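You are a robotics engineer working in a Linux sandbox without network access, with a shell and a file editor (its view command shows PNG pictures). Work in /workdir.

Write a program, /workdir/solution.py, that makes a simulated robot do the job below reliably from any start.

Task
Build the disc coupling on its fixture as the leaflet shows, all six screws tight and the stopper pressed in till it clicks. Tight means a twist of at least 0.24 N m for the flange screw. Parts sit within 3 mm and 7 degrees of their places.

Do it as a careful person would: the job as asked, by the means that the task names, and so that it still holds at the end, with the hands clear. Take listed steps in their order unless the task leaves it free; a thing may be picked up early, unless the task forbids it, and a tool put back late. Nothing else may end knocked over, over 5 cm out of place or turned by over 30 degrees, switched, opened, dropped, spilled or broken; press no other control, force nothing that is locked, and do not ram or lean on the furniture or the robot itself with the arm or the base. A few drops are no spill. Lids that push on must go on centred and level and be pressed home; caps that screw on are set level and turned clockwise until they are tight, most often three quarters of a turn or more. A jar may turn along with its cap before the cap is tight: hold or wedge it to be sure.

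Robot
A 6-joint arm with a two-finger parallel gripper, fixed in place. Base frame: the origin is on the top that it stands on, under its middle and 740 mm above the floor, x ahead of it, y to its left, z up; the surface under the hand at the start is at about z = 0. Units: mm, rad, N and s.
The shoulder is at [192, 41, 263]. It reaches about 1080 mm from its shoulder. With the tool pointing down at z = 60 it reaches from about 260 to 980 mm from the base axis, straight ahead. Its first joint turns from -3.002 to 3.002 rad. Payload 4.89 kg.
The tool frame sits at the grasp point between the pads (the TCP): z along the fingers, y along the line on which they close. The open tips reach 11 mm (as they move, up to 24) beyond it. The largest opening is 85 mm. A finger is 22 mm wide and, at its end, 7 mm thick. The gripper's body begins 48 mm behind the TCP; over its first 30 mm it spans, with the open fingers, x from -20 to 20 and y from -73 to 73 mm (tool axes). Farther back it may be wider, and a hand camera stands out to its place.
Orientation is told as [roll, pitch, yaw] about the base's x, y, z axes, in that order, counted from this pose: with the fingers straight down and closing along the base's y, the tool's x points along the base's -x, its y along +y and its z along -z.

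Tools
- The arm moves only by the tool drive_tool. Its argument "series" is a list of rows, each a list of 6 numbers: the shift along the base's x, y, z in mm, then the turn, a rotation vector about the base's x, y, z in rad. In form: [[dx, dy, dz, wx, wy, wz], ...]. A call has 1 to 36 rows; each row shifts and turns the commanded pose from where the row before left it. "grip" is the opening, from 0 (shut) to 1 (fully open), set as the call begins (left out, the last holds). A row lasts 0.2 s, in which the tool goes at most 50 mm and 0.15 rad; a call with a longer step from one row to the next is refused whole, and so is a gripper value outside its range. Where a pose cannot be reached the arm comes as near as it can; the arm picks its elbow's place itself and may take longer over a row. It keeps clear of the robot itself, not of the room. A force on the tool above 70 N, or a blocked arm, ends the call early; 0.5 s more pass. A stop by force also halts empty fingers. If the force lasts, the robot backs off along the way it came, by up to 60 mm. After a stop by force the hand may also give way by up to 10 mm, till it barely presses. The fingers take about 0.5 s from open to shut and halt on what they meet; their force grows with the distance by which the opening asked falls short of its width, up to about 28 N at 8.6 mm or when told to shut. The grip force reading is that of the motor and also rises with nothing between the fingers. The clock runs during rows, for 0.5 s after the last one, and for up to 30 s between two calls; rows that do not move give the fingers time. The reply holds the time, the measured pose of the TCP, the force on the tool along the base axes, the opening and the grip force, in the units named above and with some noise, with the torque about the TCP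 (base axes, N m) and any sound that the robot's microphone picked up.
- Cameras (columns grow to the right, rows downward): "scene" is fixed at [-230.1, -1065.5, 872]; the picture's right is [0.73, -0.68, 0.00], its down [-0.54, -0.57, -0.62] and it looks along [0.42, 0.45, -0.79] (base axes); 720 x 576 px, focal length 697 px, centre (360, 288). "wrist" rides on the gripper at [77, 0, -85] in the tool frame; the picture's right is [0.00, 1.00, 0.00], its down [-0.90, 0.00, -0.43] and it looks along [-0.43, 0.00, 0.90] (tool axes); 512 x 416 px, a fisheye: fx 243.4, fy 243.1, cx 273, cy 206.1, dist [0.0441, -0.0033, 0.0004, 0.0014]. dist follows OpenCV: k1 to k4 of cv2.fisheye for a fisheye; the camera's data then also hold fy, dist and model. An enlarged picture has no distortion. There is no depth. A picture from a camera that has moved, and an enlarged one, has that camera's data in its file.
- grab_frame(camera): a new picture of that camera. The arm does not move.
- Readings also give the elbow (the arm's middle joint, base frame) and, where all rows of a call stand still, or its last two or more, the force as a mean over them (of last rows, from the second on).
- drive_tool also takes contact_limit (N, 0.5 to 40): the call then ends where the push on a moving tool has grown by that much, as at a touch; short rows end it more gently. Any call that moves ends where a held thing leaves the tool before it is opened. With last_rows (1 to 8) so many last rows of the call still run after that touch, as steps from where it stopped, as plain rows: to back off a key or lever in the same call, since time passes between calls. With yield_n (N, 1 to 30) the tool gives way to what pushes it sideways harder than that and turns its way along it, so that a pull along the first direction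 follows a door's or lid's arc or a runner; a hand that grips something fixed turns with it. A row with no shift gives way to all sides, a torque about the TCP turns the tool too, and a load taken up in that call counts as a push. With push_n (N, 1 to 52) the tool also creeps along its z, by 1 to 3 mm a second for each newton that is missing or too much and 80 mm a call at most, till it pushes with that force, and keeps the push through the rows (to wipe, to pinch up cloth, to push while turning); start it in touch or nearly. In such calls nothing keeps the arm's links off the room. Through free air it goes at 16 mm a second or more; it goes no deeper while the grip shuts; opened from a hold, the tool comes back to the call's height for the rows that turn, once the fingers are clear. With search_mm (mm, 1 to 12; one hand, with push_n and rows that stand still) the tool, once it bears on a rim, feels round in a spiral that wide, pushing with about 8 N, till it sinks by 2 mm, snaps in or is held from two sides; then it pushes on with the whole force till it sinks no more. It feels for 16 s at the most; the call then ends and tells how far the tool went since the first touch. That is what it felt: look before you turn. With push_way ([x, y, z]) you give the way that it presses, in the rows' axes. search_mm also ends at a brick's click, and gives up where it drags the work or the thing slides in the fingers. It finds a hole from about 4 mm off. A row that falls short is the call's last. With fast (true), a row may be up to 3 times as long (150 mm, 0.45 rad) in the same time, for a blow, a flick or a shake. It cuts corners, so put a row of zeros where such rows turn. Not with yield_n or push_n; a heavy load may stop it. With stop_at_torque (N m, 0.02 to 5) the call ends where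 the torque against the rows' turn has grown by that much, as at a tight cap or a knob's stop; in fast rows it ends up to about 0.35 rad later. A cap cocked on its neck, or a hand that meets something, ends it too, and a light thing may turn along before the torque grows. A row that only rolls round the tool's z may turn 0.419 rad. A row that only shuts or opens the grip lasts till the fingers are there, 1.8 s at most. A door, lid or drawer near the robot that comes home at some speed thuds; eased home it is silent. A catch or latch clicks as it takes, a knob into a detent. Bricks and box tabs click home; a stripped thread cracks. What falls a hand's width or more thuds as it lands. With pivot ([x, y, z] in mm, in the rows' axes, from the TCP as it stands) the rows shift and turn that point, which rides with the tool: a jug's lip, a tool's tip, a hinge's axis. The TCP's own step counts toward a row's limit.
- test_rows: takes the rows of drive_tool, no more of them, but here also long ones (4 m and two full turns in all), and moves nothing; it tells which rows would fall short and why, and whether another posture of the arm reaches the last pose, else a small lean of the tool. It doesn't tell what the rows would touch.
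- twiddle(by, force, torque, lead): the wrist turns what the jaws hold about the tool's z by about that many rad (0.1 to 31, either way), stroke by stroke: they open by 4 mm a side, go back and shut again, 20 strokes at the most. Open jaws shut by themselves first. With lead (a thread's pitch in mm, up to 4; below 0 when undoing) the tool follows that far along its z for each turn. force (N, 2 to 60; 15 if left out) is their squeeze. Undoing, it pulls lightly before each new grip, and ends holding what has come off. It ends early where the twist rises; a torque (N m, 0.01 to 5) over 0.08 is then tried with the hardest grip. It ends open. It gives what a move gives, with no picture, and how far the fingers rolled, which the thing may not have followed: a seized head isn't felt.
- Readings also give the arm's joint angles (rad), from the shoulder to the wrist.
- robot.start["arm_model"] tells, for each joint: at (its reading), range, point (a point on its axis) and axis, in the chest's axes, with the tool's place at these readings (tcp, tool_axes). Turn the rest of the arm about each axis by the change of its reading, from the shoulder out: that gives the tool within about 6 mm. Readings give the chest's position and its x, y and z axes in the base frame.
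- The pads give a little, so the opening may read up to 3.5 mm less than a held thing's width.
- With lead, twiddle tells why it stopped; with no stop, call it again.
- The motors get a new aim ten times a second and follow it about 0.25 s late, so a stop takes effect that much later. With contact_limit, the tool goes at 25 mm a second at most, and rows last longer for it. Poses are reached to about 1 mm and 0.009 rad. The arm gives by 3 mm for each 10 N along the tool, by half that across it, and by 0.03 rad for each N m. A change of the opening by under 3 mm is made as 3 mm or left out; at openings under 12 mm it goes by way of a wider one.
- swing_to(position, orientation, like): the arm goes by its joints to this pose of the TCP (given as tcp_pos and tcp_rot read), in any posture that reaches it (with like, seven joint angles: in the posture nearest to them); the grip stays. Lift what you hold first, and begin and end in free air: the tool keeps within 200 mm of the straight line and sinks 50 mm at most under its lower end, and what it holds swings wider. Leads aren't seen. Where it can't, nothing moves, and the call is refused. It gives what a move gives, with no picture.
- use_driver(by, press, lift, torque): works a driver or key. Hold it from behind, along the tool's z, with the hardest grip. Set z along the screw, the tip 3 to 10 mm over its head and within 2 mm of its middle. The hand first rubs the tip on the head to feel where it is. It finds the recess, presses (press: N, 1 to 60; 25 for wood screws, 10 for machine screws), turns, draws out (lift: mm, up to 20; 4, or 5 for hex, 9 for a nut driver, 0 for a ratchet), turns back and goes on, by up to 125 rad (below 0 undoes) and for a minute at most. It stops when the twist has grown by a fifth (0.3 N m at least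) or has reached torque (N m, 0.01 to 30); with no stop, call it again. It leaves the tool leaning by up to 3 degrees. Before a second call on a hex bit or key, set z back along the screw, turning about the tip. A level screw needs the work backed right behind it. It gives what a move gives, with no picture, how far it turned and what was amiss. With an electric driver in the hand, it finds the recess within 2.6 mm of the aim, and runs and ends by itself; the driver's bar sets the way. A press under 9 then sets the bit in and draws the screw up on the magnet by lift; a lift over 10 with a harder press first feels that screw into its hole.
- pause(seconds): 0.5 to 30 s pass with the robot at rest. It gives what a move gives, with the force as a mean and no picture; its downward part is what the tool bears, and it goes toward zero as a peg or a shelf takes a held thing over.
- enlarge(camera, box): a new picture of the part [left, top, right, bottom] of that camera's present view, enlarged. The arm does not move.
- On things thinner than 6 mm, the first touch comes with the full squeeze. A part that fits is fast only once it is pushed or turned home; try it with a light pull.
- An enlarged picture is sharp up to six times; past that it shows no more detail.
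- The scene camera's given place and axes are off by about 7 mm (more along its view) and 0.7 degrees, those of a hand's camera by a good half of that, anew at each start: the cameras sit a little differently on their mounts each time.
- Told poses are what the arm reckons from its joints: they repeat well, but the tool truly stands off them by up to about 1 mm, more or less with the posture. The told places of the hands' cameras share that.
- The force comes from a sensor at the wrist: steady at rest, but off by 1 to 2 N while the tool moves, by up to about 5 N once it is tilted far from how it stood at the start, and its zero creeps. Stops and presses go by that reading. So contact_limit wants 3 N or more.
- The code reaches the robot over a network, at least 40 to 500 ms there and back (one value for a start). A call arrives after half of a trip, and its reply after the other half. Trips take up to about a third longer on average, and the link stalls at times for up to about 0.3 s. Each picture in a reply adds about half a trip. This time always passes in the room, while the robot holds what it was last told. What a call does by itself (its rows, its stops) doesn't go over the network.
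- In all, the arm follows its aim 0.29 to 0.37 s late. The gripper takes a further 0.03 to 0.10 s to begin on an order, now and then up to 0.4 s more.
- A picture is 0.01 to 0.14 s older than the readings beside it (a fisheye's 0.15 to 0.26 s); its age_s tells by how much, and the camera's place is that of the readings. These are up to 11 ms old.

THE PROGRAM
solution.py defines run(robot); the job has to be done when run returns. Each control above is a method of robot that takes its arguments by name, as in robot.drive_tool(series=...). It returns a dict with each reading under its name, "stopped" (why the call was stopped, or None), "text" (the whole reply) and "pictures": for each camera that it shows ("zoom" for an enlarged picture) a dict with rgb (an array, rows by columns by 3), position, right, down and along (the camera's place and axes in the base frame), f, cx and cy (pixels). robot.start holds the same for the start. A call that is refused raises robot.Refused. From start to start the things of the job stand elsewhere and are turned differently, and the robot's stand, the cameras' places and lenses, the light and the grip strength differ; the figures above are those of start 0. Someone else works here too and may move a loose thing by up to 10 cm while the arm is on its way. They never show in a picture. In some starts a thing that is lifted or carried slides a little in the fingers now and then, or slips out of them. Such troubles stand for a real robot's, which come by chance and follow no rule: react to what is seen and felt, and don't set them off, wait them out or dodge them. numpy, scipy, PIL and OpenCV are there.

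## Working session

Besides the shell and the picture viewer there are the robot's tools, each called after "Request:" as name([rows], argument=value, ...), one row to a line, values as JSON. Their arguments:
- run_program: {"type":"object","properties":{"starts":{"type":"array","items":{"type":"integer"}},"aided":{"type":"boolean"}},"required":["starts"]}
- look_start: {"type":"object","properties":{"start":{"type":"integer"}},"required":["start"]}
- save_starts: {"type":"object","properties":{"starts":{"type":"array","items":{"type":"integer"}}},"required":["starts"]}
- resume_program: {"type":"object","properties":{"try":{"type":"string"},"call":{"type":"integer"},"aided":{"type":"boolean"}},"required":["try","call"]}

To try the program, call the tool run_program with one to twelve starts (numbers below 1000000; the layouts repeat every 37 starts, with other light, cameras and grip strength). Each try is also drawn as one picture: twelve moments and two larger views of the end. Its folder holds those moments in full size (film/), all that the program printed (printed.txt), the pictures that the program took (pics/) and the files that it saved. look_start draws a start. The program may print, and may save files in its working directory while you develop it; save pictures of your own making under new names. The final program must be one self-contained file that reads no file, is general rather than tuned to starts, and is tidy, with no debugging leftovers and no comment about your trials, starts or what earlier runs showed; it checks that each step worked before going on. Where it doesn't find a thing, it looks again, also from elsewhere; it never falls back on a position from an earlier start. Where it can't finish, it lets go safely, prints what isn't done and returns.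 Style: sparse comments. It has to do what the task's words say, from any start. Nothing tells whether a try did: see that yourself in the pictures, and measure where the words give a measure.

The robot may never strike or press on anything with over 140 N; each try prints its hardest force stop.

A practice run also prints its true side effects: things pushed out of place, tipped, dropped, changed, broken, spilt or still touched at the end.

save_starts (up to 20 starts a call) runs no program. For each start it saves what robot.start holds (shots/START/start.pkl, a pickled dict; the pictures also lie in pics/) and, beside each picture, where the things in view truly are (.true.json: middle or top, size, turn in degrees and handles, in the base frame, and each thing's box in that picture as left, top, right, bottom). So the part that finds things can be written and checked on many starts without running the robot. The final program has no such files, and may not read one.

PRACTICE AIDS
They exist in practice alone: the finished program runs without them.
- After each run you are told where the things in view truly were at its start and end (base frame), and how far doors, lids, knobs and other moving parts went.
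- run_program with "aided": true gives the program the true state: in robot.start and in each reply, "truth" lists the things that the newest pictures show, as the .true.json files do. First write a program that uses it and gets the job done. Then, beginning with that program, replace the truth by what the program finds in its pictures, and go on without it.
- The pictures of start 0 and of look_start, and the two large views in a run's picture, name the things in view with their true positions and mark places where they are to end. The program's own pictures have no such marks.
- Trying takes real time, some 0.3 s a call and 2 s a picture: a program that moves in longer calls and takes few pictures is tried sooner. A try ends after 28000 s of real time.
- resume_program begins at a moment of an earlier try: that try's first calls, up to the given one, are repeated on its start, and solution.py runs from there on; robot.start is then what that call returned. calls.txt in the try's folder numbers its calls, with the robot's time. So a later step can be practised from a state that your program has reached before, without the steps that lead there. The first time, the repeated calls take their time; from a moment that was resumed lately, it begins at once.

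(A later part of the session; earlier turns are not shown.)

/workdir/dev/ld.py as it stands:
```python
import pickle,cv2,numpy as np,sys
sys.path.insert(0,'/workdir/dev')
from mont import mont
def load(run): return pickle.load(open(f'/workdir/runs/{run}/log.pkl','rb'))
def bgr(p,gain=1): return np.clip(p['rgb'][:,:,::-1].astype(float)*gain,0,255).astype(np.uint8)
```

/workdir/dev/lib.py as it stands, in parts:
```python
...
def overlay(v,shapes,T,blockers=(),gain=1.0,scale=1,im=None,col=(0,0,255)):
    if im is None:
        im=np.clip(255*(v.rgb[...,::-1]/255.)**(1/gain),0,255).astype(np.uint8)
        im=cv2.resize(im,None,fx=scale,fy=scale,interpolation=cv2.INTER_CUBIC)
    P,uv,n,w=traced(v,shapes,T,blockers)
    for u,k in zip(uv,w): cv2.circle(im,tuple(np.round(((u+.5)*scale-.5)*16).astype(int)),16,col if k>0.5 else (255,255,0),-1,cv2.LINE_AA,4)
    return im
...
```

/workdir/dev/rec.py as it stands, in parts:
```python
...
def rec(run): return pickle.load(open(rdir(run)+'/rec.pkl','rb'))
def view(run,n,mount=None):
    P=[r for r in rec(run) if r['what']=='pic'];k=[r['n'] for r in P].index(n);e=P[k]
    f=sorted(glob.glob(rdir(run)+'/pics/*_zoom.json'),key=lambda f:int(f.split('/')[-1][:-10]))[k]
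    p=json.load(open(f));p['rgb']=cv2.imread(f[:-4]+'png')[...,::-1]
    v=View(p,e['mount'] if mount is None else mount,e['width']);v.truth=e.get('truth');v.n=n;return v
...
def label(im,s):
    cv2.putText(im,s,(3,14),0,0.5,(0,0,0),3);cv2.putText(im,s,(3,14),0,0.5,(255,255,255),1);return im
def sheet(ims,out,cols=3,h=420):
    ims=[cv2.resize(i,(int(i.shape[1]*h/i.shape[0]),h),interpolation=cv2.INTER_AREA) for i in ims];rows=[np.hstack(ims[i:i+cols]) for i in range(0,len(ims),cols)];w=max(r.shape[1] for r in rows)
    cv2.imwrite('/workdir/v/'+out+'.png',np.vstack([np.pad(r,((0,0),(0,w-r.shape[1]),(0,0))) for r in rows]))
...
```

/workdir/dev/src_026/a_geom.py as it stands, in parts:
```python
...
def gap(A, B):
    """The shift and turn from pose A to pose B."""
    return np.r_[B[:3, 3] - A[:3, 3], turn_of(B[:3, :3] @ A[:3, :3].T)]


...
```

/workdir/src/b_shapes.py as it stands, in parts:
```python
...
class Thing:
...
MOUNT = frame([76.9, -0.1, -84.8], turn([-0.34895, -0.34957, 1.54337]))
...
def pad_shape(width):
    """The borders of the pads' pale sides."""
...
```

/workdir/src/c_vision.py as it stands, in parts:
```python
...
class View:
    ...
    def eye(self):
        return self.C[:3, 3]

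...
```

```bash
cd /workdir/dev; python3 lg.py 27:122 55 125 | cut -c1-260
```

```text
#58 t33 go[6] [213.7 -587.3 323.3] j6 -0.22 F[0 -1 0.2] Tz0.0 w85.1
#59 t36 go[12] [186.6 -599.3 133.2] j6 1.13 F[0 0 0.1] Tz0.02 w85.1
#61 t42 go[23] [243.8 -584.2 133.6] j6 -1.57 F[0 0 0.1] Tz0.01 w85.1
found rack 0.54 [315.6 -743.6 0.2] y179.0
found holder 0.52 [206.2 -782.8 0] y12.9
(hunted) thick hub 0.57 [-1.03 -0.1 4.27] [-0.08 -0.097 -0.005] err[-0.2 15.4 21.9] tilt0
(hunted) thick hub 0.57 [0.54 -0.1 3.33] [-0.088 -0.058 -0.039] err[-0.2 15.4 21.9] tilt0
(hunted) thick hub 0.57 [-1.03 -0.08 8.1] [-0.05 -0.097 -0.011] err[-0.2 15.4 21.8] tilt0
(hunted) thick hub 0.57 [0.56 -0.1 8.52] [-0.094 -0.022 -0.017] err[-0.2 15.4 21.8] tilt0
(hunted) thick hub 0.58 [-0.69 -0.01 7.08] [-0.001 -0.039 -0.002] err[2.3 14.6 29] tilt0
(hunted) thick hub 0.47 [1.9 1.63 2.79] [-0.048 0.065 -0.094] err[119.2 -192.2 4.4] tilt0
(hunted) thick hub 0.47 [2.17 2.4 4.49] [-0.035 0.085 0.038] err[120.7 -191.9 6.3] tilt0
(hunted) thick hub 0.48 [1.75 2.57 3.37] [-0.066 0.059 -0.154] err[119.7 -191.8 4.4] tilt0
(hunted) thick hub 0.37 [1.35 0.53 3.27] [-0.053 0.006 0.065] err[119.7 -191.2 7.1] tilt0
(hunted) thick hub 0.48 [1.98 2.29 6.07] [-0.064 0.073 -0.338] err[119 -191.9 3.8] tilt0
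(hunted) thick hub 0.32 [0.16 0.47 -4.15] [0.013 -0.008 -0.02] err[245 -375.9 -6.1] tilt0
(hunted) thick hub 0.31 [-0.62 0.44 -5.3] [0.022 0.009 -0.084] err[245.8 -375.4 -8.8] tilt0
(hunted) thick hub 0.25 [0.25 0.93 -3.23] [0.045 -0.016 0.05] err[246.2 -375.1 -6.3] tilt0
(hunted) thick hub 0.33 [-0.32 0.52 -5.15] [0.029 -0.009 -0.137] err[243.7 -376.1 -5.6] tilt0
(hunted) thick hub 0.41 [-0.76 -0.03 -4.84] [-0.003 0.004 -0.083] err[243.3 -372.7 -7.9] tilt0
found thick hub 0.60 [81.6 -386.5 0.1] y81.6 err[-0.4 15.5 0.1] tilt0
(hunted) thin hub 0.74 [-1.72 0.67 5.15] [0.017 -0.028 -0.009] err[-6.7 13.1 21.4] tilt0
(hunted) thin hub 0.74 [-1.75 0.68 7.46] [0.028 -0.003 0.005] err[-6.7 13.1 21.4] tilt0
(hunted) thin hub 0.74 [-0.37 0 2.23] [-0.03 0.03 0.007] err[-6.8 13.1 21.4] tilt0
(hunted) thin hub 0.74 [-0.41 0.03 0.42] [0.039 0.036 0.019] err[-6.8 13.1 21.4] tilt0
(hunted) thin hub 0.74 [-0.4 0.01 -1.93] [0.026 -0.001 0.013] err[-6.8 13.1 21.4] tilt0
found thin hub 0.74 [311 -426.1 5.4] y63.2 z[0.008 -0.027 1] err[-6.9 13.5 5.4] tilt0
(hunted) disc 0.58 [-4.34 -1.67 3.41] [-0.039 0.024 -0.017] err[0.5 14.3 9] tilt0
(hunted) disc 0.61 [-3.35 0.67 -0.14] [0.05 0.047 0.027] err[-0.1 14 12.1] tilt0
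(hunted) disc 0.59 [-2.01 -3.47 7.79] [-0.091 -0.059 -0.011] err[3.1 14.9 8.2] tilt0
(hunted) disc 0.57 [-4.47 -1.75 3.61] [-0.028 0.089 -0.017] err[0.5 14.2 8.9] tilt0
(hunted) disc 0.53 [-1.85 -2.88 5.55] [-0.032 -0.033 -0.009] err[5.8 17.6 1.3] tilt0
(hunted) disc 0.39 [-0.4 2.74 7.41] [-0.147 -0.078 0.084] err[-116.1 40.8 0.5] tilt0
(hunted) disc 0.35 [5.58 1.17 9.07] [-0.062 0.256 -0.104] err[-132.6 2.6 2.6] tilt0
(hunted) disc 0.36 [7.09 2.05 9.05] [-0.111 0.248 -0.044] err[-131.3 1.6 5.1] tilt0
(hunted) disc 0.42 [4.39 -2.04 9.03] [-0.091 0.397 -0.125] err[-131 1 4.5] tilt0
(hunted) disc 0.44 [4.43 -2.5 8.7] [-0.018 0.308 -0.146] err[-130.9 0.5 4] tilt0
(hunted) disc 0.36 [4.13 0.82 -3.82] [0.072 0.108 0.046] err[-22.5 -163.4 0] tilt0
(hunted) disc 0.25 [1.61 -0.44 -9.19] [0.125 0.018 0.077] err[-25.5 -166.6 -7.6] tilt0
(hunted) disc 0.27 [2.64 -1.04 -11.77] [0.068 -0.031 0.078] err[-24.7 -167 -11] tilt0
(hunted) disc 0.23 [-3.75 6.64 0.31] [0.201 -0.245 0.052] err[-8.8 -170.4 9.5] tilt0
(hunted) disc 0.27 [2.14 -0.85 -9.35] [0.101 0.006 0.092] err[-25.3 -165.7 -7.2] tilt0
found disc 0.53 [321.8 -594.1 0.2] y69.9 z[0 -0.001 1] err[-2.2 15.9 0.2] tilt0
found stopper 0.57 [196.3 -883 8.7] y98.3 z[-0.132 0.903 0.409] err[-0.9 11.1 3.4] tilt0
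found screw 0.85 [-19 -777.8 8.8] y15.3 z[0.943 0.258 0.209] err[-0.1 14.7 -0.2] tilt78
found screw 0.72 [-5.9 -713.4 8.7] y174.9 z[-0.974 0.087 0.209] err[0.5 15.7 -0.3] tilt78
found screw 0.72 [54 -653.2 8.7] y13.6 z[0.95 0.23 0.209] err[0.8 14.6 -0.3] tilt78
found screw 0.70 [135.7 -740.8 8.6] y137.2 z[-0.718 0.664 0.209] err[2.6 13.8 -0.5] tilt78
found screw 0.65 [224.8 -709.9 8.7] y159.8 z[-0.918 0.337 0.209] err[0.7 14.9 -0.4] tilt78
found screw 0.61 [210.4 -440.4 8.7] y-176.6 z[-0.976 -0.058 0.209] err[-6.2 13.2 -0.3] tilt78
found bush 0.66 [81.4 -561.1 0] y-0.0 err[0.4 15.9 0] tilt0
found bush 0.65 [308.8 -884.1 -0.1] y-0.0 err[-1.2 13.9 -0.1] tilt0
found bush 0.62 [51.2 -781.1 0] y0.0 err[1.2 13.9 0] tilt0
found bush 0.62 [117.2 -912.7 0] y0.0 err[-2.8 16.3 0] tilt0
found bush 0.57 [169.2 -502.9 0] y-0.0 err[0.2 13.1 0] tilt0
found bush 0.54 [389.5 -676.9 0] y0.0 err[-2.5 14.1 0] tilt0
> look_about [213.29 -586.84 23.57] [42]
#63 t75 go[13 grip=1.00] [219.8 -613 355.4] j6 -0.22 F[1 0 0.2] Tz-0.01 w85.1
(take_stock) rack 0.69 [0.19 0.5 -0.04] [0.005 -0.002 0.002]
(take_stock) holder 0.64 [-0.03 0.03 0.02] [0.001 0.001 0]
(take_stock) thick hub 0.65 [0.05 -0.05 0.07] [0 -0.002 -0.002] err[-0.4 15.4 0.1] tilt0
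(take_stock) thin hub 0.92 [0 0 0.01] [0.001 -0.001 0] err[-6.9 13.5 5.4] tilt0
(take_stock) disc 0.58 [0.12 0.14 0.12] [0.008 0.001 0] err[-2 15.9 0.3] tilt0
(take_stock) stopper 0.57 [-0.38 0.55 0.01] [0.001 0 -0.002] err[-1.3 11.6 3.4] tilt0
(take_stock) screw 0.94 [-0.01 0.02 0.1] [0 0.002 0.002] err[-0.2 14.7 -0.1] tilt78
(take_stock) screw 0.77 [0.03 -0.05 0.04] [0 -0.001 0.004] err[0.6 15.7 -0.3] tilt78
(take_stock) screw 0.70 [0.54 -0.48 0.04] [0 0.001 -0.013] err[1.4 14.3 -0.3] tilt78
(take_stock) screw 0.76 [-0.01 -0.04 -0.01] [0 0 -0.004] err[2.6 13.7 -0.5] tilt78
(take_stock) screw 0.66 [0.26 0.58 0.01] [0 -0.001 0.068] err[1.1 16.1 -0.3] tilt78
(take_stock) screw 0.59 [0.09 -0.08 0] [0 0 0.008] err[-6.1 13.2 -0.4] tilt78
(take_stock) bush 0.84 [2.92 -1.73 0.02] [0.001 0 0] err[3.3 14.2 0] tilt0
(take_stock) bush 0.62 [0.06 0 -0.01] [0 0 0] err[-1.1 13.8 -0.1] tilt0
(take_stock) bush 0.71 [0.01 0 -0.02] [0 -0.001 0] err[1.2 13.9 0] tilt0
(take_stock) bush 0.65 [0 -0.06 -0.01] [0 0 0] err[-2.8 16.3 0] tilt0
(take_stock) bush 0.79 [-0.03 0.07 0.04] [0 0.001 0] err[0.1 13.2 0] tilt0
(take_stock) bush 0.65 [0.06 0 0] [0 0 0] err[-2.5 14.1 0] tilt0
found key 0.62 [198 -783 15.4] y-77.1 z[0.061 0.004 0.998]
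key_fit 0.46 [204.4 -783.2 4.7] y-78.9 z[0.054 0.001 0.999]
< look_about None
< persist True
> persist  finding the key
< persist [1]
> persist  clearing the fixture 6
< persist True
> persist  fitting a thick hub 14
> fetch thick hub [3]
> take <thick hub [81.6 -386.5 0.1] y81.6> <grip lean0 w36/60 c0>
#70 t84 go[11 grip=0.71] [81.6 -386.4 76.6] j6 -0.03 F[0 0 0] Tz0.01 w60.5
(fit_part) thick hub 0.63 [4.31 -7.93 0.03] [0 0 -0.013] err[3.9 7.5 0.1] tilt0
(hunted) thick hub 0.91 [0.42 -0.05 0.26] [0.008 -0.004 0.003] err[5 9.8 19.6] tilt0
(hunted) thick hub 0.91 [0.42 -0.05 0.02] [-0.013 0 0.003] err[5 9.8 19.6] tilt0
(hunted) thick hub 0.91 [0.43 -0.39 -0.12] [0.002 0.019 -0.015] err[5 9.8 19.6] tilt0
(hunted) thick hub 0.91 [0.43 0.95 1.4] [0.004 0.002 -0.008] err[5 9.8 19.6] tilt0
(hunted) thick hub 0.91 [-0.22 0.3 0.95] [0.017 0.016 -0.004] err[5 9.8 19.6] tilt0
#72 t88 take[3] [87.7 -392.3 60.6] j6 -0.12 F[0 0 -0.2] Tz0.01 w60.5
#73 t90 take[5 cl=5] [87.3 -392.5 42] j6 -0.12 F[0 0 0] Tz0.0 w60.5
#74 t92 grip[3 grip=0.00] [87.1 -392.1 43] j6 -0.12 F[1 1 2.4] Tz0.02 w32.8
#75 t93 grip[3 grip=0.71] [86.9 -392.1 41.9] j6 -0.12 F[1 0 0.5] Tz0.01 w59.9
#76 t94 rise[2] [87 -392.1 80.3] j6 -0.12 F[0 0 -0.5] Tz-0.02 w59.9
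< take !! the fingers missed the thick hub
< fetch !! the fingers missed the thick hub
> look_about [86.93 -391.85 19.63]
#77 t97 go[9 grip=1.00] [93.4 -475.9 355.5] j6 -0.28 F[1 0 0.4] Tz-0.01 w85.1
(take_stock) thin hub 0.88 [4.67 -1.23 0.01] [0 0.006 0.003] err[-2.1 12.3 5.4] tilt0
(take_stock) disc 0.88 [0.77 -4.4 0.01] [0.002 0.003 0.001] err[-1.4 11.4 0.2] tilt0
(take_stock) screw 0.94 [-3.22 -0.39 0] [0 0 -0.012] err[-2.4 14.3 -0.3] tilt78
(take_stock) screw 0.95 [6.53 -0.68 0.02] [0 0 0.005] err[0.4 12.6 -0.3] tilt78
(take_stock) bush 0.77 [-1.31 -2.46 -0.01] [0 0 0] err[-0.9 13.5 0] tilt0
(take_stock) bush 0.79 [0.17 -0.15 0] [0 0 0] err[0.3 13 0] tilt0
found thick hub 0.92 [84.9 -392.7 0.1] y81.1 err[-0.1 15.3 0.1] tilt0
< look_about None
> fetch thick hub [3]
> take <thick hub [84.9 -392.7 0.1] y81.1> <grip lean0 w36/60 c0>
#84 t101 go[9 grip=0.71] [84.5 -392.6 76.1] j6 0.50 F[0 -1 0] Tz0.0 w59.9
(fit_part) thick hub 0.28 [5.48 -5.72 0] [0 0 -0.078] err[5.3 9.6 0.1] tilt0
(hunted) thick hub 0.89 [-0.05 -0.18 -0.27] [-0.015 0 0.001] err[9.1 5.8 19.6] tilt0
(hunted) thick hub 0.89 [0.3 0.28 0.61] [0.002 -0.006 0.008] err[9.1 5.8 19.6] tilt0
(hunted) thick hub 0.89 [0.3 -0.53 -0.05] [0.009 0 0.012] err[9.1 5.8 19.6] tilt0
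(hunted) thick hub 0.89 [0.41 0.94 1.34] [-0.008 -0.006 0.003] err[9.1 5.8 19.6] tilt0
(hunted) thick hub 0.89 [-0.31 0.05 -0.05] [-0.016 0.014 0.005] err[9.1 5.8 19.6] tilt0
#86 t105 take[3] [94.1 -402.6 60.4] j6 0.53 F[1 0 0.1] Tz0.0 w59.9
#87 t107 take[5 cl=5] [94.3 -402.4 41.9] j6 0.54 F[0 0 0.7] Tz0.0 w59.9
#88 t108 grip[3 grip=0.00] [93.9 -401.9 41.8] j6 0.53 F[1 0 0.9] Tz0.0 w35.3
#89 t110 rise[5] [93.9 -401.6 88.5] j6 0.53 F[0 0 -2.1] Tz-0.01 w35.3
< take None hold [0.4 -0.1 38.2] y-37.0 z[-0.014 0.008 -1]
< fetch True
> check_hold
(check_hold) thick hub 0.48 [-0.02 -0.36 0.24] [-0.002 0.004 -0.005] err[8.7 6.9 3.5] tilt0
(hunted) thick hub 0.77 [0.22 -0.38 -0.38] [0.007 -0.007 -0.003] err[9.5 5.2 19.3] tilt0
(hunted) thick hub 0.77 [0.47 0.18 0.22] [0.006 -0.007 0.006] err[9.4 5.2 19.2] tilt0
(hunted) thick hub 0.76 [0.33 -0.35 0.47] [0.013 -0.005 0.004] err[9.4 5.2 19.2] tilt0
(hunted) thick hub 0.77 [0.33 -0.34 -0.15] [0.004 0.013 0.009] err[9.4 5.3 19.3] tilt0
(hunted) thick hub 0.77 [-0.28 -0.24 -0.62] [-0.009 0.008 -0.021] err[9.5 5.2 19.3] tilt0
< check_hold True hold [-0.1 1.7 38.1] y-37.3 z[-0.017 0.009 -1]
> insert <fixture [213.3 -586.8 0.1] y179.2> [213.3 -586.8 20.1] y59.2 27.00 12.50
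#91 t114 go[7] [148.5 -611.3 107] j6 1.11 F[1 -1 -2.5] Tz-0.01 w35.3
> check_hold
(check_hold) thick hub 0.75 [-0.09 -0.02 0.08] [0.002 -0.004 -0.003] err[10.9 1.3 3.9] tilt1
< check_hold True hold [-0.2 1.7 38] y-37.1 z[-0.021 0.009 -1]
(refit) fixture 0.21 [0.06 0 0.02] [0 0 -0.007]
#94 t116 insert[3] [213.2 -584.5 107.4] j6 1.23 F[0 -1 -2.4] Tz0.0 w35.3
> lower [213.3 -586.8 20.1] y59.2 27.00
#95 t117 lower[3] [213 -584.5 88.7] j6 1.23 F[0 0 -2] Tz0.01 w35.3
#96 t119 lower[18 cl=6] [212.9 -584.6 85.7] j6 1.23 F[0 -1 -1.9] Tz0.02 w35.3 STOP 5
< lower 27.62
#97 t120 rise[3] [213.2 -584.3 95.2] j6 1.23 F[0 0 -2.6] Tz0.0 w35.3
#98 t122 go[4] [148.3 -610.8 106.8] j6 1.12 F[0 0 -2] Tz0.01 w35.3
> check_hold
(check_hold) thick hub 0.75 [0.26 0.22 -0.29] [0.01 -0.017 -0.001] err[10.7 1.3 3.3] tilt1
< check_hold True hold [0.1 1.6 38.3] y-37.1 z[-0.041 0.012 -0.999]
(refit) fixture 0.21 [0.19 -0.03 0.02] [0 0 -0.006]
#101 t123 insert[3] [214.3 -584.5 107.3] j6 1.23 F[0 -1 -2.5] Tz0.01 w35.3
> lower [213.3 -586.8 20.1] y59.2 27.00
#102 t125 lower[3] [214.2 -584.9 89.2] j6 1.23 F[0 0 -2.3] Tz0.02 w35.3
#103 t126 lower[18 cl=6] [214.1 -584.9 85.6] j6 1.23 F[0 0 -1.8] Tz0.01 w35.3 STOP 5
< lower 27.26
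#104 t144 insert[2 push_n=8 search_mm=3 push_way=[0 0 -1]] [214.3 -588.2 83.7] j6 1.24 F[0 0 5.7] Tz0.05 w34.7 the tool went since the first touch: [0.3 -3.1 -1.9]
#105 t145 rise[4] [213.4 -586.9 92.4] j6 1.23 F[1 0 -2.7] Tz-0.01 w34.7
#106 t148 go[8] [149.3 -611.4 107.3] j6 1.12 F[1 0 -1.9] Tz0.01 w34.7
> check_hold
(check_hold) thick hub 0.60 [-0.62 -0.26 0.67] [0.008 -0.015 0] err[9.2 1.8 2.7] tilt2
(hunted) thick hub 0.77 [-0.49 -0.24 -0.66] [0.018 -0.011 -0.033] err[9.7 1.9 20] tilt2
(hunted) thick hub 0.77 [0.01 -0.17 0.13] [0.015 -0.011 -0.011] err[9.7 1.9 19.9] tilt2
(hunted) thick hub 0.77 [-0.93 -0.22 -0.8] [0.007 0.002 0.005] err[9.8 1.9 20] tilt2
(hunted) thick hub 0.77 [0.03 -0.37 0.39] [0.01 -0.002 0.001] err[9.7 1.9 19.9] tilt2
(hunted) thick hub 0.77 [-0.34 0.09 -0.92] [0.019 0 -0.024] err[9.7 1.9 20] tilt2
< check_hold True hold [-0.6 1.6 37.7] y-37.1 z[-0.057 0.014 -0.998]
(refit) fixture 0.20 [0.08 -0.01 0.02] [0 0 -0.008]
#109 t152 insert[3] [215.5 -584 107.5] j6 1.23 F[1 -1 -2.5] Tz-0.01 w34.7
> lower [213.3 -586.8 20.1] y59.2 27.00
#110 t153 lower[3] [214.7 -583.9 88.7] j6 1.23 F[0 0 -2.2] Tz0.01 w34.7
#111 t155 lower[18 cl=6] [214.9 -584.2 83.7] j6 1.23 F[0 0 -2.1] Tz0.0 w34.7 STOP 6
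< lower 26.08
#112 t172 insert[2 push_n=8 search_mm=3 push_way=[0 0 -1]] [213.9 -587 82.9] j6 1.25 F[0 0 5.7] Tz0.02 w34.7 the tool went since the first touch: [-0.8 -2.8 -0.6]
#113 t174 rise[4] [214 -586.1 92.4] j6 1.24 F[0 0 -2.5] Tz-0.01 w34.7
#114 t176 go[8] [149.5 -610.3 106.3] j6 1.13 F[1 0 -2] Tz-0.01 w34.7
> check_hold
(check_hold) thick hub 0.60 [-0.3 -0.13 0.33] [0.008 -0.017 0] err[8.9 1.2 2.2] tilt2
(hunted) thick hub 0.78 [-0.11 -0.36 -0.51] [0.01 -0.008 -0.018] err[10.2 1.7 19.7] tilt2
(hunted) thick hub 0.79 [-0.78 -0.4 -0.96] [0.025 -0.002 -0.011] err[10.2 1.7 19.7] tilt2
(hunted) thick hub 0.78 [0.26 -0.22 0.04] [0.025 0.011 -0.015] err[10.1 1.8 19.7] tilt2
(hunted) thick hub 0.78 [0.44 -0.21 0.34] [0.023 -0.014 -0.024] err[10.2 1.7 19.6] tilt2
(hunted) thick hub 0.78 [-0.16 -0.58 -0.48] [-0.001 0.017 -0.001] err[10.2 1.7 19.7] tilt2
< check_hold True hold [-0.9 1.6 37.4] y-37.1 z[-0.076 0.015 -0.997]
(refit) fixture 0.20 [0.14 -0.09 0.03] [0 0 -0.006]
#117 t181 insert[3] [216.1 -583.4 106.5] j6 1.24 F[0 0 -2.8] Tz0.0 w34.7
> lower [213.3 -586.8 20.1] y59.2 27.00
#118 t182 lower[3] [216.1 -583.5 88.6] j6 1.24 F[0 0 -2.2] Tz0.01 w34.7
#119 t184 lower[18 cl=6] [215.9 -583.4 82.6] j6 1.25 F[0 0 -1.7] Tz0.01 w34.7 STOP 5
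< lower 25.38
#120 t201 insert[2 push_n=8 search_mm=3 push_way=[0 0 -1]] [216.7 -586.7 82.5] j6 1.26 F[0 0 5.8] Tz0.04 w34.7 the tool went since the first touch: [0.6 -3.2 -0.1]
#121 t203 rise[4] [215.8 -585.7 91.8] j6 1.25 F[0 0 -2.9] Tz0.0 w34.7
< insert False
> set_down [3]
< set_down !! there is no place to put the thick hub down
< persist !! there is no place to put the thick hub down
> set_down
< set_down !! there is no place to put the thick hub down
#122 t204 _run_module_as_main>_run_code><module>>stand_clear [series=23 cl=5] [216 -585.6 82.6] j6 1.25 F[1 0 -2.2] Tz0.01 w34.7 STOP 5
#123 t206 <module>>stand_clear>let_go>grip [series=3 grip=0.55] [216 -585.6 83] j6 1.25 F[0 0 0] Tz0.01 w47.5
#124 t207 <module>>stand_clear>let_go>rise [series=4] [216 -585.1 124.1] j6 1.25 F[0 0 -0.3] Tz0.0 w47.5
#125 t208 _run_code><module>>stand_clear>rise [series=3] [215.6 -585.3 200] j6 1.25 F[0 0 -0.6] Tz0.0 w47.5
```

```bash
cd /workdir/dev; python3 lg.py 27:122 0 58 | cut -c1-200 | grep -v pic | head -30; cat rec.py | head -60; cat sq.py; cat t41.py; python3 - <<'E'
from rec import *
import glob
for d in sorted(glob.glob('/workdir/runs/02[3-7]*/rec.pkl')):
    R=pickle.load(open(d,'rb'));P=[r for r in R if r['what']=='pic']
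    ms=[]
    for p in P:
        if p['mount'] is not None and (not ms or not np.allclose(ms[-1],p['mount'])): ms.append(p['mount'])
    S=[r for r in R if r['what']=='state']
    if S and not np.allclose(ms[-1],S[-1]['mount']): ms.append(S[-1]['mount'])
    print(d.split('/')[3],*[' %s %s'%(gap(MOUNT,m)[:3].round(1),(gap(MOUNT,m)[3:]*1000).round(0)) for m in (ms[1],ms[-1])])
E
```

```text
> persist  looking over the table 2
#1 t1 leave_start[3] [108 -579.6 354.5] j6 -1.72 F[1 0 -0.7] Tz0.0 w85.1
#2 t5 go[14] [42.4 -648.3 355.4] j6 -0.21 F[0 0 0] Tz0.01 w85.1
#3 t7 grip[5 grip=0.25] [42.4 -648.3 355.4] j6 -0.21 F[0 0 0] Tz0.01 w20.3
#5 t9 grip[5 grip=0.59] [42.4 -648.3 355.4] j6 -0.21 F[0 0 0] Tz0.01 w50.4
#7 t11 grip[5 grip=1.00] [42.4 -648.3 355.4] j6 -0.21 F[0 0 0] Tz0.01 w85.1
#9 t13 go[3 grip=1.00] [42.4 -648.3 355.4] j6 -0.21 F[0 0 0] Tz0.01 w85.1
found fixture 0.67 [219.9 -590.3 0.1] y179.2
#16 t17 go[6 grip=1.00] [92.1 -484.8 354.7] j6 -0.28 F[0 0 -0.6] Tz0.0 w85.1
#23 t20 go[9 grip=1.00] [46.9 -784.5 354.7] j6 -0.17 F[1 0 0.3] Tz0.0 w85.1
#30 t22 go[6 grip=1.00] [210.2 -856.2 369.7] j6 -0.16 F[1 0 0.3] Tz0.0 w85.1
#37 t25 go[6 grip=1.00] [353 -775.6 358] j6 -0.16 F[0 0 0] Tz0.0 w85.1
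#44 t28 go[9 grip=1.00] [365.4 -505.2 355.3] j6 -0.23 F[0 0 -0.4] Tz-0.01 w85.1
#51 t30 go[5 grip=1.00] [256.2 -434.8 355.3] j6 -0.29 F[0 0 -0.2] Tz0.01 w85.1
#58 t33 go[6] [213.7 -587.3 323.3] j6 -0.22 F[0 -1 0.2] Tz0.0 w85.1
from lib import *
from functools import lru_cache
def rdir(run): return '/workdir/runs/'+(run if 'start' in run else '%03d_start%s'%(int(run.split(':')[0]),run.split(':')[1]))
@lru_cache(None)
def rec(run): return pickle.load(open(rdir(run)+'/rec.pkl','rb'))
def view(run,n,mount=None):
    P=[r for r in rec(run) if r['what']=='pic'];k=[r['n'] for r in P].index(n);e=P[k]
    f=sorted(glob.glob(rdir(run)+'/pics/*_zoom.json'),key=lambda f:int(f.split('/')[-1][:-10]))[k]
    p=json.load(open(f));p['rgb']=cv2.imread(f[:-4]+'png')[...,::-1]
    v=View(p,e['mount'] if mount is None else mount,e['width']);v.truth=e.get('truth');v.n=n;return v
def fits(run,n=None,who=None,kind=None): return [r for r in rec(run) if r['what']=='fit' and n in (None,r['n']) and who in (None,r['who']) and kind in (None,r['kind'])]
def things(k): return [Thing(*t) for t in k]
def label(im,s):
    cv2.putText(im,s,(3,14),0,0.5,(0,0,0),3);cv2.putText(im,s,(3,14),0,0.5,(255,255,255),1);return im
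def sheet(ims,out,cols=3,h=420):
    ims=[cv2.resize(i,(int(i.shape[1]*h/i.shape[0]),h),interpolation=cv2.INTER_AREA) for i in ims];rows=[np.hstack(ims[i:i+cols]) for i in range(0,len(ims),cols)];w=max(r.shape[1] for r in rows)
    cv2.imwrite('/workdir/v/'+out+'.png',np.vstack([np.pad(r,((0,0),(0,w-r.shape[1]),(0,0))) for r in rows]))
if __name__=='__main__':
    ims=[];run=None;h=420;cols=3
    for a in sys.argv[1:]:
        if ':' in a: run=a;continue
        if a[0]=='h': h=int(a[1:]);continue
        if a[0]=='c': cols=int(a[1:]);continue
        n=int(a.rstrip('r'));v=view(run,n);im=overlay(v,model('bush'),frame([0,0,5000]),gain=1.2);s=''
        for f in ([] if a[-1]=='r' else fits(run,n)[-1:]):
            overlay(v,model(f['kind']),f['T'],things(f['others']),im=im,col=(0,255,0) if f['kind']=='key' else (0,0,255));s='%s %.2f'%(f['who'],f['score'])
        ims.append(label(im,'%s #%d %s'%(run,n,s)))
    sheet(ims,'o',cols,h)
"""replay of a survey's search from its recorded pictures"""
from rec import *
def survey_views(run):
    R=rec(run);P=[r for r in R if r['what']=='pic'];S=[r for r in R if r['what']=='state'][-1]
    m=S['mount']
    return S,[view(run,r['n'],m) for r in P if 'scan' in r['who']]
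def setup(run):
    S,V=survey_views(run);th=things(S['things']);fx=th[0];grid=Grid(fx.T,2.5);coarse=Grid(fx.T,5.)
    room=Room(coarse,heights_seen(V[:42],coarse),[fx])
    away=np.linalg.norm(grid.points-fx.T[:3,3],axis=2);odds=(np.clip(1.55-away/600,0,1)*(away<600)*(room.leaflet.distance(grid.points)>5)).astype(np.float32)
    return S,V,th,grid,odds,room
"""redo take_stock for recorded surveys, compare with the truth, store the result"""
from sq import *
for run in sys.argv[1:]:
    t0=time.time();S,V,th,grid,odds,room=setup(run);s=int(run.split(':')[1]);V=V[:42]
    TR=[(NAMES[t['name']],np.array(t['centre'])) for t in truth(s) if t['name'] in NAMES and 'centre' in t]
    known=[th[0]];out=[]
    for kind,count in KIT.items():
        F=find(kind,V,grid,known,count,odds);known+=[t for _,t in F]
        if len(F)<count: out.append('MISSING '+kind)
        for sc,t in F:
            c=[norm(t.middle-p) for k,p in TR if k==kind];e=min(c) if c else 0
            old=min([norm(t.middle-o.middle) for o in th if o.kind==kind],default=99)
            if sc<0.7 or e>3.5 or kind=='rack' or old>3: out.append('%s %.2f e%.1f old%.1f'%(kind,sc,e,old))
    print(run,out,'%.0fs'%(time.time()-t0),flush=True)
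    pickle.dump([(t.kind,t.T) for t in known],open(rdir(run)+'/redo.pkl','wb'))
023_start55  [ 1.8  0.1 -0.9] [-3. -2. -1.]  [ 1.5  0.2 -1.9] [-4.  2.  1.]
023_start56  [-3.  -4.4  0.5] [-3.  0.  4.]  [-3.1 -4.3  0.4] [-4.  2.  6.]
023_start57  [-1.4  1.6  5.5] [-2. -2. -4.]  [-1.4  1.2  5.7] [-5.  1. -5.]
023_start58  [ 0.8 -3.7  3.8] [-0. -2. -5.]  [ 0.8 -3.9  3.3] [-2.  0. -7.]
023_start59  [-1.8  0.5 -1.8] [-8. -2.  5.]  [-1.8  0.4 -2.1] [-11.  -2.   7.]
023_start61  [ 0.5  0.6 -0.3] [-1. -1. -2.]  [ 0.2  0.6 -0.5] [-2.  3.  0.]
023_start62  [ 5.2 -2.9 -2.3] [ 1.  0. -1.]  [ 5.1 -2.5 -3.7] [2. 1. 4.]
023_start63  [ 2.5 -3.8 -6.2] [ 5. -2. -3.]  [ 2.6 -3.5 -6.3] [ 6. -2.  0.]
023_start68  [1.8 1.1 5. ] [-1.  3. -5.]  [2.  1.  5.4] [-2.  1. -4.]
023_start69  [ 2.1 -3.1  3.8] [-0. -1.  5.]  [ 2.3 -2.3  3.3] [ 3. -1. 11.]
023_start70  [-0.5  1.1  1. ] [ 8. -3. -4.]  [-0.8  1.4  0.5] [ 9.  1. -0.]
023_start71  [ 1.5 -4.6 -2. ] [ 1. -0.  0.]  [ 1.5 -4.3 -2.5] [1. 1. 4.]
024_start37  [ 1.   1.2 -0.4] [-1. -3. -3.]  [ 1.1  1.1 -0.5] [-1. -5. -4.]
024_start44  [ 1.7 -0.1 -0.4] [-4. -3. -3.]  [ 1.6 -0.6 -1.1] [-8.  0. -5.]
024_start50  [2.5 2.9 0.3] [ 1.  2. -2.]  [  2.4   3.3 -10.1] [3. 5. 0.]
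024_start64  [ 1.  -3.3 -4.4] [ 4. -2. -5.]  [ 0.9 -3.3 -4.7] [ 4. -1. -5.]
024_start83  [ 2.7  3.7 -2.1] [ 7.  1. -3.]  [ 2.7  4.2 -2.3] [9. 2. 1.]
024_start94  [3.8 2.2 1. ] [-1. -0. -6.]  [3.9 2.3 0.3] [-1.  0. -6.]
025_start37  [ 1.   1.2 -0.4] [-1. -3. -3.]  [ 1.2  1.1 -0.7] [-1. -5. -4.]
025_start44  [ 1.7 -0.1 -0.4] [-4. -3. -3.]  [ 1.6 -0.6 -1.1] [-8.  0. -5.]
025_start65  [ 3.2  0.6 -1.1] [-0. -1.  2.]  [ 3.2  0.6 -1.1] [-0. -1.  2.]
025_start72  [-5.1 -0.   2.4] [ 3. -7. -5.]  [-5.   0.2  2. ] [ 5. -9. -3.]
025_start73  [-0.1 -1.6 -3.6] [-3.  3. -1.]  [ 0.  -1.9 -3.4] [-6.  1. -1.]
025_start83  [ 2.6  3.6 -2.6] [ 6.  3. -3.]  [ 2.8  4.3 -2.3] [10.  1.  2.]
026_start65  [ 3.2  0.6 -5.4] [-0. -2.  2.]  [ 4.3  1.2 -4.7] [  1. -14.   7.]
026_start74  [ 0.1 -3.6  0.4] [ 5.  1. -3.]  [ 0.2 -3.1 -0.1] [ 7. -0.  2.]
026_start75  [-3.4 -1.1  6.7] [ 0. -3. -2.]  [-3.7 -1.   6.6] [ 1.  1. -2.]
026_start77  [ 3.2 -1.2 -1. ] [ 2.  1. -6.]  [ 2.9 -1.  -1.9] [ 1.  7. -3.]
026_start79  [-1.3  2.6  4.6] [-3. -1. -2.]  [-1.   2.7  5. ] [-3. -4.  0.]
026_start84  [1.7 3.2 0.1] [ 3. -1. -1.]  [ 1.9  3.8 -0. ] [ 5. -2.  4.]
027_start112  [-1.  -2.  -0.4] [-1. -2. -1.]  [-1.  -2.1 -8.2] [-2. -1.  1.]
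027_start113  [-0.2 -1.1  7.4] [-3.  3. -1.]  [-0.3 -0.9  7.3] [-3.  4.  3.]
027_start114  [-0.6 -3.  -2.5] [ 4. -1. -2.]  [-0.4 -2.3 -1.9] [6. 1. 5.]
027_start115  [-1.1 -4.  -3.5] [ 1. -2. -0.]  [-0.9 -4.  -3.7] [ 1. -2.  0.]
027_start116  [ 2.5  1.5 -3.1] [ 3. -1. -3.]  [ 2.3  1.8 -4. ] [ 4.  4. -1.]
027_start117  [ 3.8 -7.2  1.1] [ 3.  0. -5.]  [ 3.9 -7.5  1.3] [ 1. -1. -6.]
027_start118  [-0.2  1.5 -2.5] [  4.  -6. -10.]  [-0.8  1.3 -3.6] [  2.  -0. -10.]
027_start119  [ 0.7 -3.2  3. ] [2. 2. 3.]  [ 1.1 -3.   2.9] [ 2. -2.  6.]
027_start121  [ 2.3 -1.4 -2.9] [ 0. -0. -2.]  [ 2.9 -1.2 -1.8] [ 0. -7.  0.]
027_start122  [ 8.7 -1.   0.1] [-3.  1.  6.]  [ 8.4 -0.2  7.8] [ 3.  6. 10.]
027_start123  [ 0.2 -0.7 -4.7] [ 1. -5. -4.]  [ 0.1 -0.6 -5.3] [ 0. -3. -1.]
027_start125  [ 1.1 -0.1 -2.4] [-2. -3. -2.]  [ 0.5 -0.5 -3.6] [-5.  5. -2.]
```

```bash
cd /workdir/dev; cat lib.py | head -50; cat > t60.py <<'E'
from rec import *
ims=[]
for run in ('27:122','27:112'):
    S=[r for r in rec(run) if r['what']=='state'][-1]
    for n in (4,6,8):
        v=view(run,n,S['mount']);im=overlay(v,[Thing('pads',np.eye(4),pad_shape(v.width))],v.tool,gain=1.2);ims.append(label(im,'%s %d'%(run,n)))
sheet(ims,'o',3,480)
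E
python3 t60.py
```

```text
import sys,glob;sys.path.insert(0,'/workdir/dev')
from ld import *
exec(''.join(open(f).read() for f in sorted(glob.glob('/workdir/src/*.py'))))
np.set_printoptions(precision=3,suppress=True,linewidth=170)
CAL=np.array([-1.0805,-0.1731,5.0831,0.0046,0,-0.0053]);M0=MOUNT@frame(CAL[:3],turn(CAL[3:]))
def overlay(v,shapes,T,blockers=(),gain=1.0,scale=1,im=None,col=(0,0,255)):
    if im is None:
        im=np.clip(255*(v.rgb[...,::-1]/255.)**(1/gain),0,255).astype(np.uint8)
        im=cv2.resize(im,None,fx=scale,fy=scale,interpolation=cv2.INTER_CUBIC)
    P,uv,n,w=traced(v,shapes,T,blockers)
    for u,k in zip(uv,w): cv2.circle(im,tuple(np.round(((u+.5)*scale-.5)*16).astype(int)),16,col if k>0.5 else (255,255,0),-1,cv2.LINE_AA,4)
    return im
def pp(T): return '%s yaw%.1f z%s'%(np.round(T[:3,3],2),np.degrees(yaw_of(T)),np.round(T[:3,2],3))
def tool(r): return frame(r['tcp_pos'],Rotation.from_euler('xyz',r['tcp_rot']).as_matrix()@DOWN)
import json,time
def truth(s): return json.load(open(f'/workdir/shots/{s%37}/pics/000_scene.true.json'))['things']
def hitpoint(s):
    p=pickle.load(open(f'/workdir/shots/{s}/start.pkl','rb'))['pictures']['scene'];return p['position']-np.array(p['along'])*p['position'][2]/p['along'][2]
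NAMES={'thick lobed hub':'thick hub','thin lobed hub':'thin hub','flex disc':'disc','spacer bush':'bush','flange screw':'screw','bore stopper':'stopper'}
def why(room,tool,widths,skip,rise=46):
    f=solve_arm(tool)
    if f is None or not allowed(f[0]) or not reachable(shifted(tool,UP*rise)) or abs(f[0][5])>2.85: return 'reach'
    o={}
    for w in widths:
        P,r=room.robot_cloud(tool,w,f[1]);d={'table':P[:,2]-r,'unknown':room.unknown(P)-r-6}
        for i,t in enumerate(room.things+[room.leaflet]):
            if t not in skip: d['%s%d'%(t.kind,i)]=t.distance(P)-r
        for k,v in d.items():
            if v.min()<0: o[k]='%.1f@%s'%(v.min(),carry(inv(tool),P[v.argmin()]).round())
    return oTraceback (most recent call last):
  File "/workdir/dev/t60.py", line 6, in <module>
    v=view(run,n,S['mount']);im=overlay(v,[Thing('pads',np.eye(4),pad_shape(v.width))],v.tool,gain=1.2);ims.append(label(im,'%s %d'%(run,n)))
  File "/workdir/dev/rec.py", line 7, in view
    P=[r for r in rec(run) if r['what']=='pic'];k=[r['n'] for r in P].index(n);e=P[k]
                                                  ~~~~~~~~~~~~~~~~~~~~~~~~~^^^
ValueError: 4 is not in list
```

View /workdir/v/o.png

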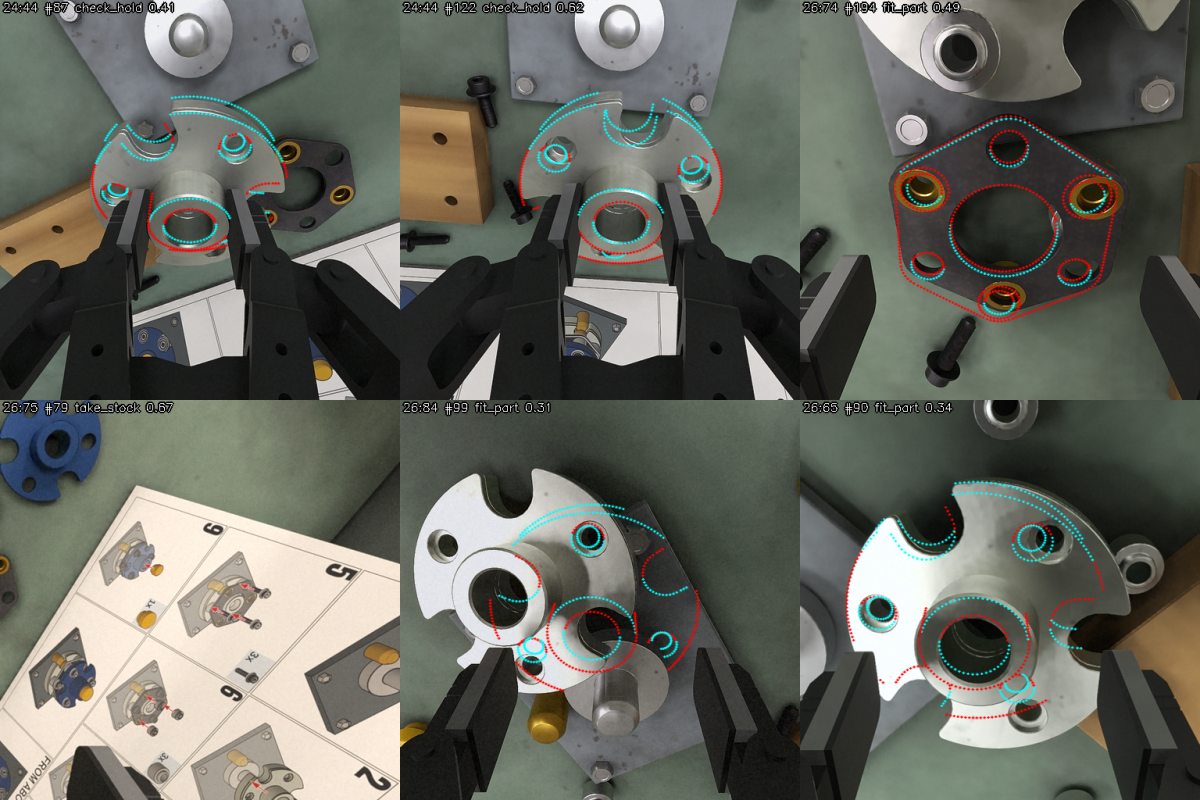

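```bash
cd /workdir/dev; sed -n 1,22p ../runs/027_start122/log.txt | cut -c1-150; ls ../runs/027_start122/pics | head -8; sed -n 1,12p ../runs/027_start112/log.txt | cut -c1-150
```

```text
  > persist  looking over the table 2
#1 t1 survey>leave_start [series=3] [108.0, -579.6, 354.5] j6 -1.72 F[0.6, 0.4, -0.7] T[-0.05, 0.08, 0.0] w85.1 g0 cpu0.0 dt0.8 
#2 t5 survey>go [series=14] [42.4, -648.3, 355.4] j6 -0.21 F[0.5, 0.17, 0.01] T[-0.03, 0.07, 0.01] w85.1 g0 cpu0.0 dt2.2 
#3 t7 survey>see_pads>grip [series=5 grip=0.25] [42.4, -648.3, 355.4] j6 -0.21 F[0.46, 0.3, -0.02] T[-0.04, 0.08, 0.01] w20.3 g0 cpu0.0 dt1.1 
#4 survey>see_pads pic cpu0.0
#5 t9 survey>see_pads>grip [series=5 grip=0.59] [42.4, -648.3, 355.4] j6 -0.21 F[0.49, 0.3, -0.01] T[-0.03, 0.1, 0.01] w50.4 g0 cpu0.0 dt1.1 
#6 survey>see_pads pic cpu0.0
#7 t11 survey>see_pads>grip [series=5 grip=1.00] [42.4, -648.3, 355.4] j6 -0.21 F[0.47, 0.29, 0.01] T[-0.05, 0.08, 0.01] w85.1 g0 cpu0.0 dt1.2 
#8 survey>see_pads pic cpu0.0
#9 t13 survey>find_fixture>scan>go [series=3 grip=1.00] [42.4, -648.3, 355.4] j6 -0.21 F[0.46, 0.27, -0.01] T[-0.04, 0.08, 0.01] w85.1 g0 cpu0.2 dt0.9
#10 survey>find_fixture>scan pic cpu0.0
#11 survey>find_fixture>scan pic cpu0.0
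#12 survey>find_fixture>scan pic cpu0.0
#13 survey>find_fixture>scan pic cpu0.0
#14 survey>find_fixture>scan pic cpu0.0
#15 survey>find_fixture>scan pic cpu0.0
    found fixture 0.67 [ 219.9 -590.3    0.1] y179.2 z[-0.0, 0.0, 1.0] 
#16 t17 survey>scan>go [series=6 grip=1.00] [92.1, -484.8, 354.7] j6 -0.28 F[0.36, 0.34, -0.62] T[0.08, 0.04, 0.0] w85.1 g0 cpu1.6 dt2.0 
#17 survey>scan pic cpu0.0
#18 survey>scan pic cpu0.0
#19 survey>scan pic cpu0.0
#20 survey>scan pic cpu0.0
000_scene.json
000_scene.png
000_wrist.json
000_wrist.png
005_zoom.json
005_zoom.png
007_zoom.json
007_zoom.png
  > persist  looking over the table 2
#1 t2 survey>leave_start [series=6] [121.8, -563.1, 306.8] j6 -1.96 F[-0.2, 0.5, 0.5] T[-0.06, -0.04, 0.01] w85.2 g0 cpu0.0 dt1.2 
#2 t3 survey>leave_start [series=3] [121.7, -563.0, 355.4] j6 -1.96 F[0.0, 0.9, -0.3] T[-0.11, 0.0, -0.01] w85.2 g0 cpu0.0 dt0.8 
#3 t7 survey>go [series=14] [184.0, -691.8, 355.1] j6 -0.19 F[0.28, -0.19, 0.37] T[0.06, 0.03, 0.01] w85.2 g0 cpu0.0 dt1.9 
#4 t9 survey>see_pads>grip [series=5 grip=0.25] [184.0, -691.8, 355.1] j6 -0.20 F[0.11, -0.08, 0.77] T[0.0, 0.02, 0.01] w21.2 g0 cpu0.0 dt1.8 
#5 survey>see_pads pic cpu0.0
#6 t11 survey>see_pads>grip [series=5 grip=0.59] [184.0, -691.8, 355.1] j6 -0.20 F[0.14, -0.07, 0.77] T[0.02, 0.03, 0.01] w50.0 g0 cpu0.0 dt1.2 
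#7 survey>see_pads pic cpu0.0
#8 t13 survey>see_pads>grip [series=5 grip=1.00] [184.0, -691.8, 355.1] j6 -0.20 F[0.13, -0.06, 0.8] T[-0.01, -0.02, 0.01] w85.2 g0 cpu0.0 dt1.1 
#9 survey>see_pads pic cpu0.0
#10 t15 survey>find_fixture>scan>go [series=3 grip=1.00] [184.0, -691.8, 355.1] j6 -0.20 F[0.1, -0.12, 0.79] T[-0.01, 0.04, 0.01] w85.2 g0 cpu0.2 dt0.
#11 survey>find_fixture>scan pic cpu0.0
```

```bash
cd /workdir/dev; cat > t60.py <<'E'
from rec import *
ims=[]
for run in ('27:122','27:112'):
    S=[r for r in rec(run) if r['what']=='state'][-1]
    for n in [r['n'] for r in rec(run) if r['what']=='pic'][:3]:
        v=view(run,n,S['mount']);im=overlay(v,[Thing('pads',np.eye(4),pad_shape(v.width))],v.tool,gain=1.2);ims.append(label(im,'%s %d'%(run,n)))
sheet(ims,'o',3,480)
E
python3 t60.py
```

```text
(no output)
```

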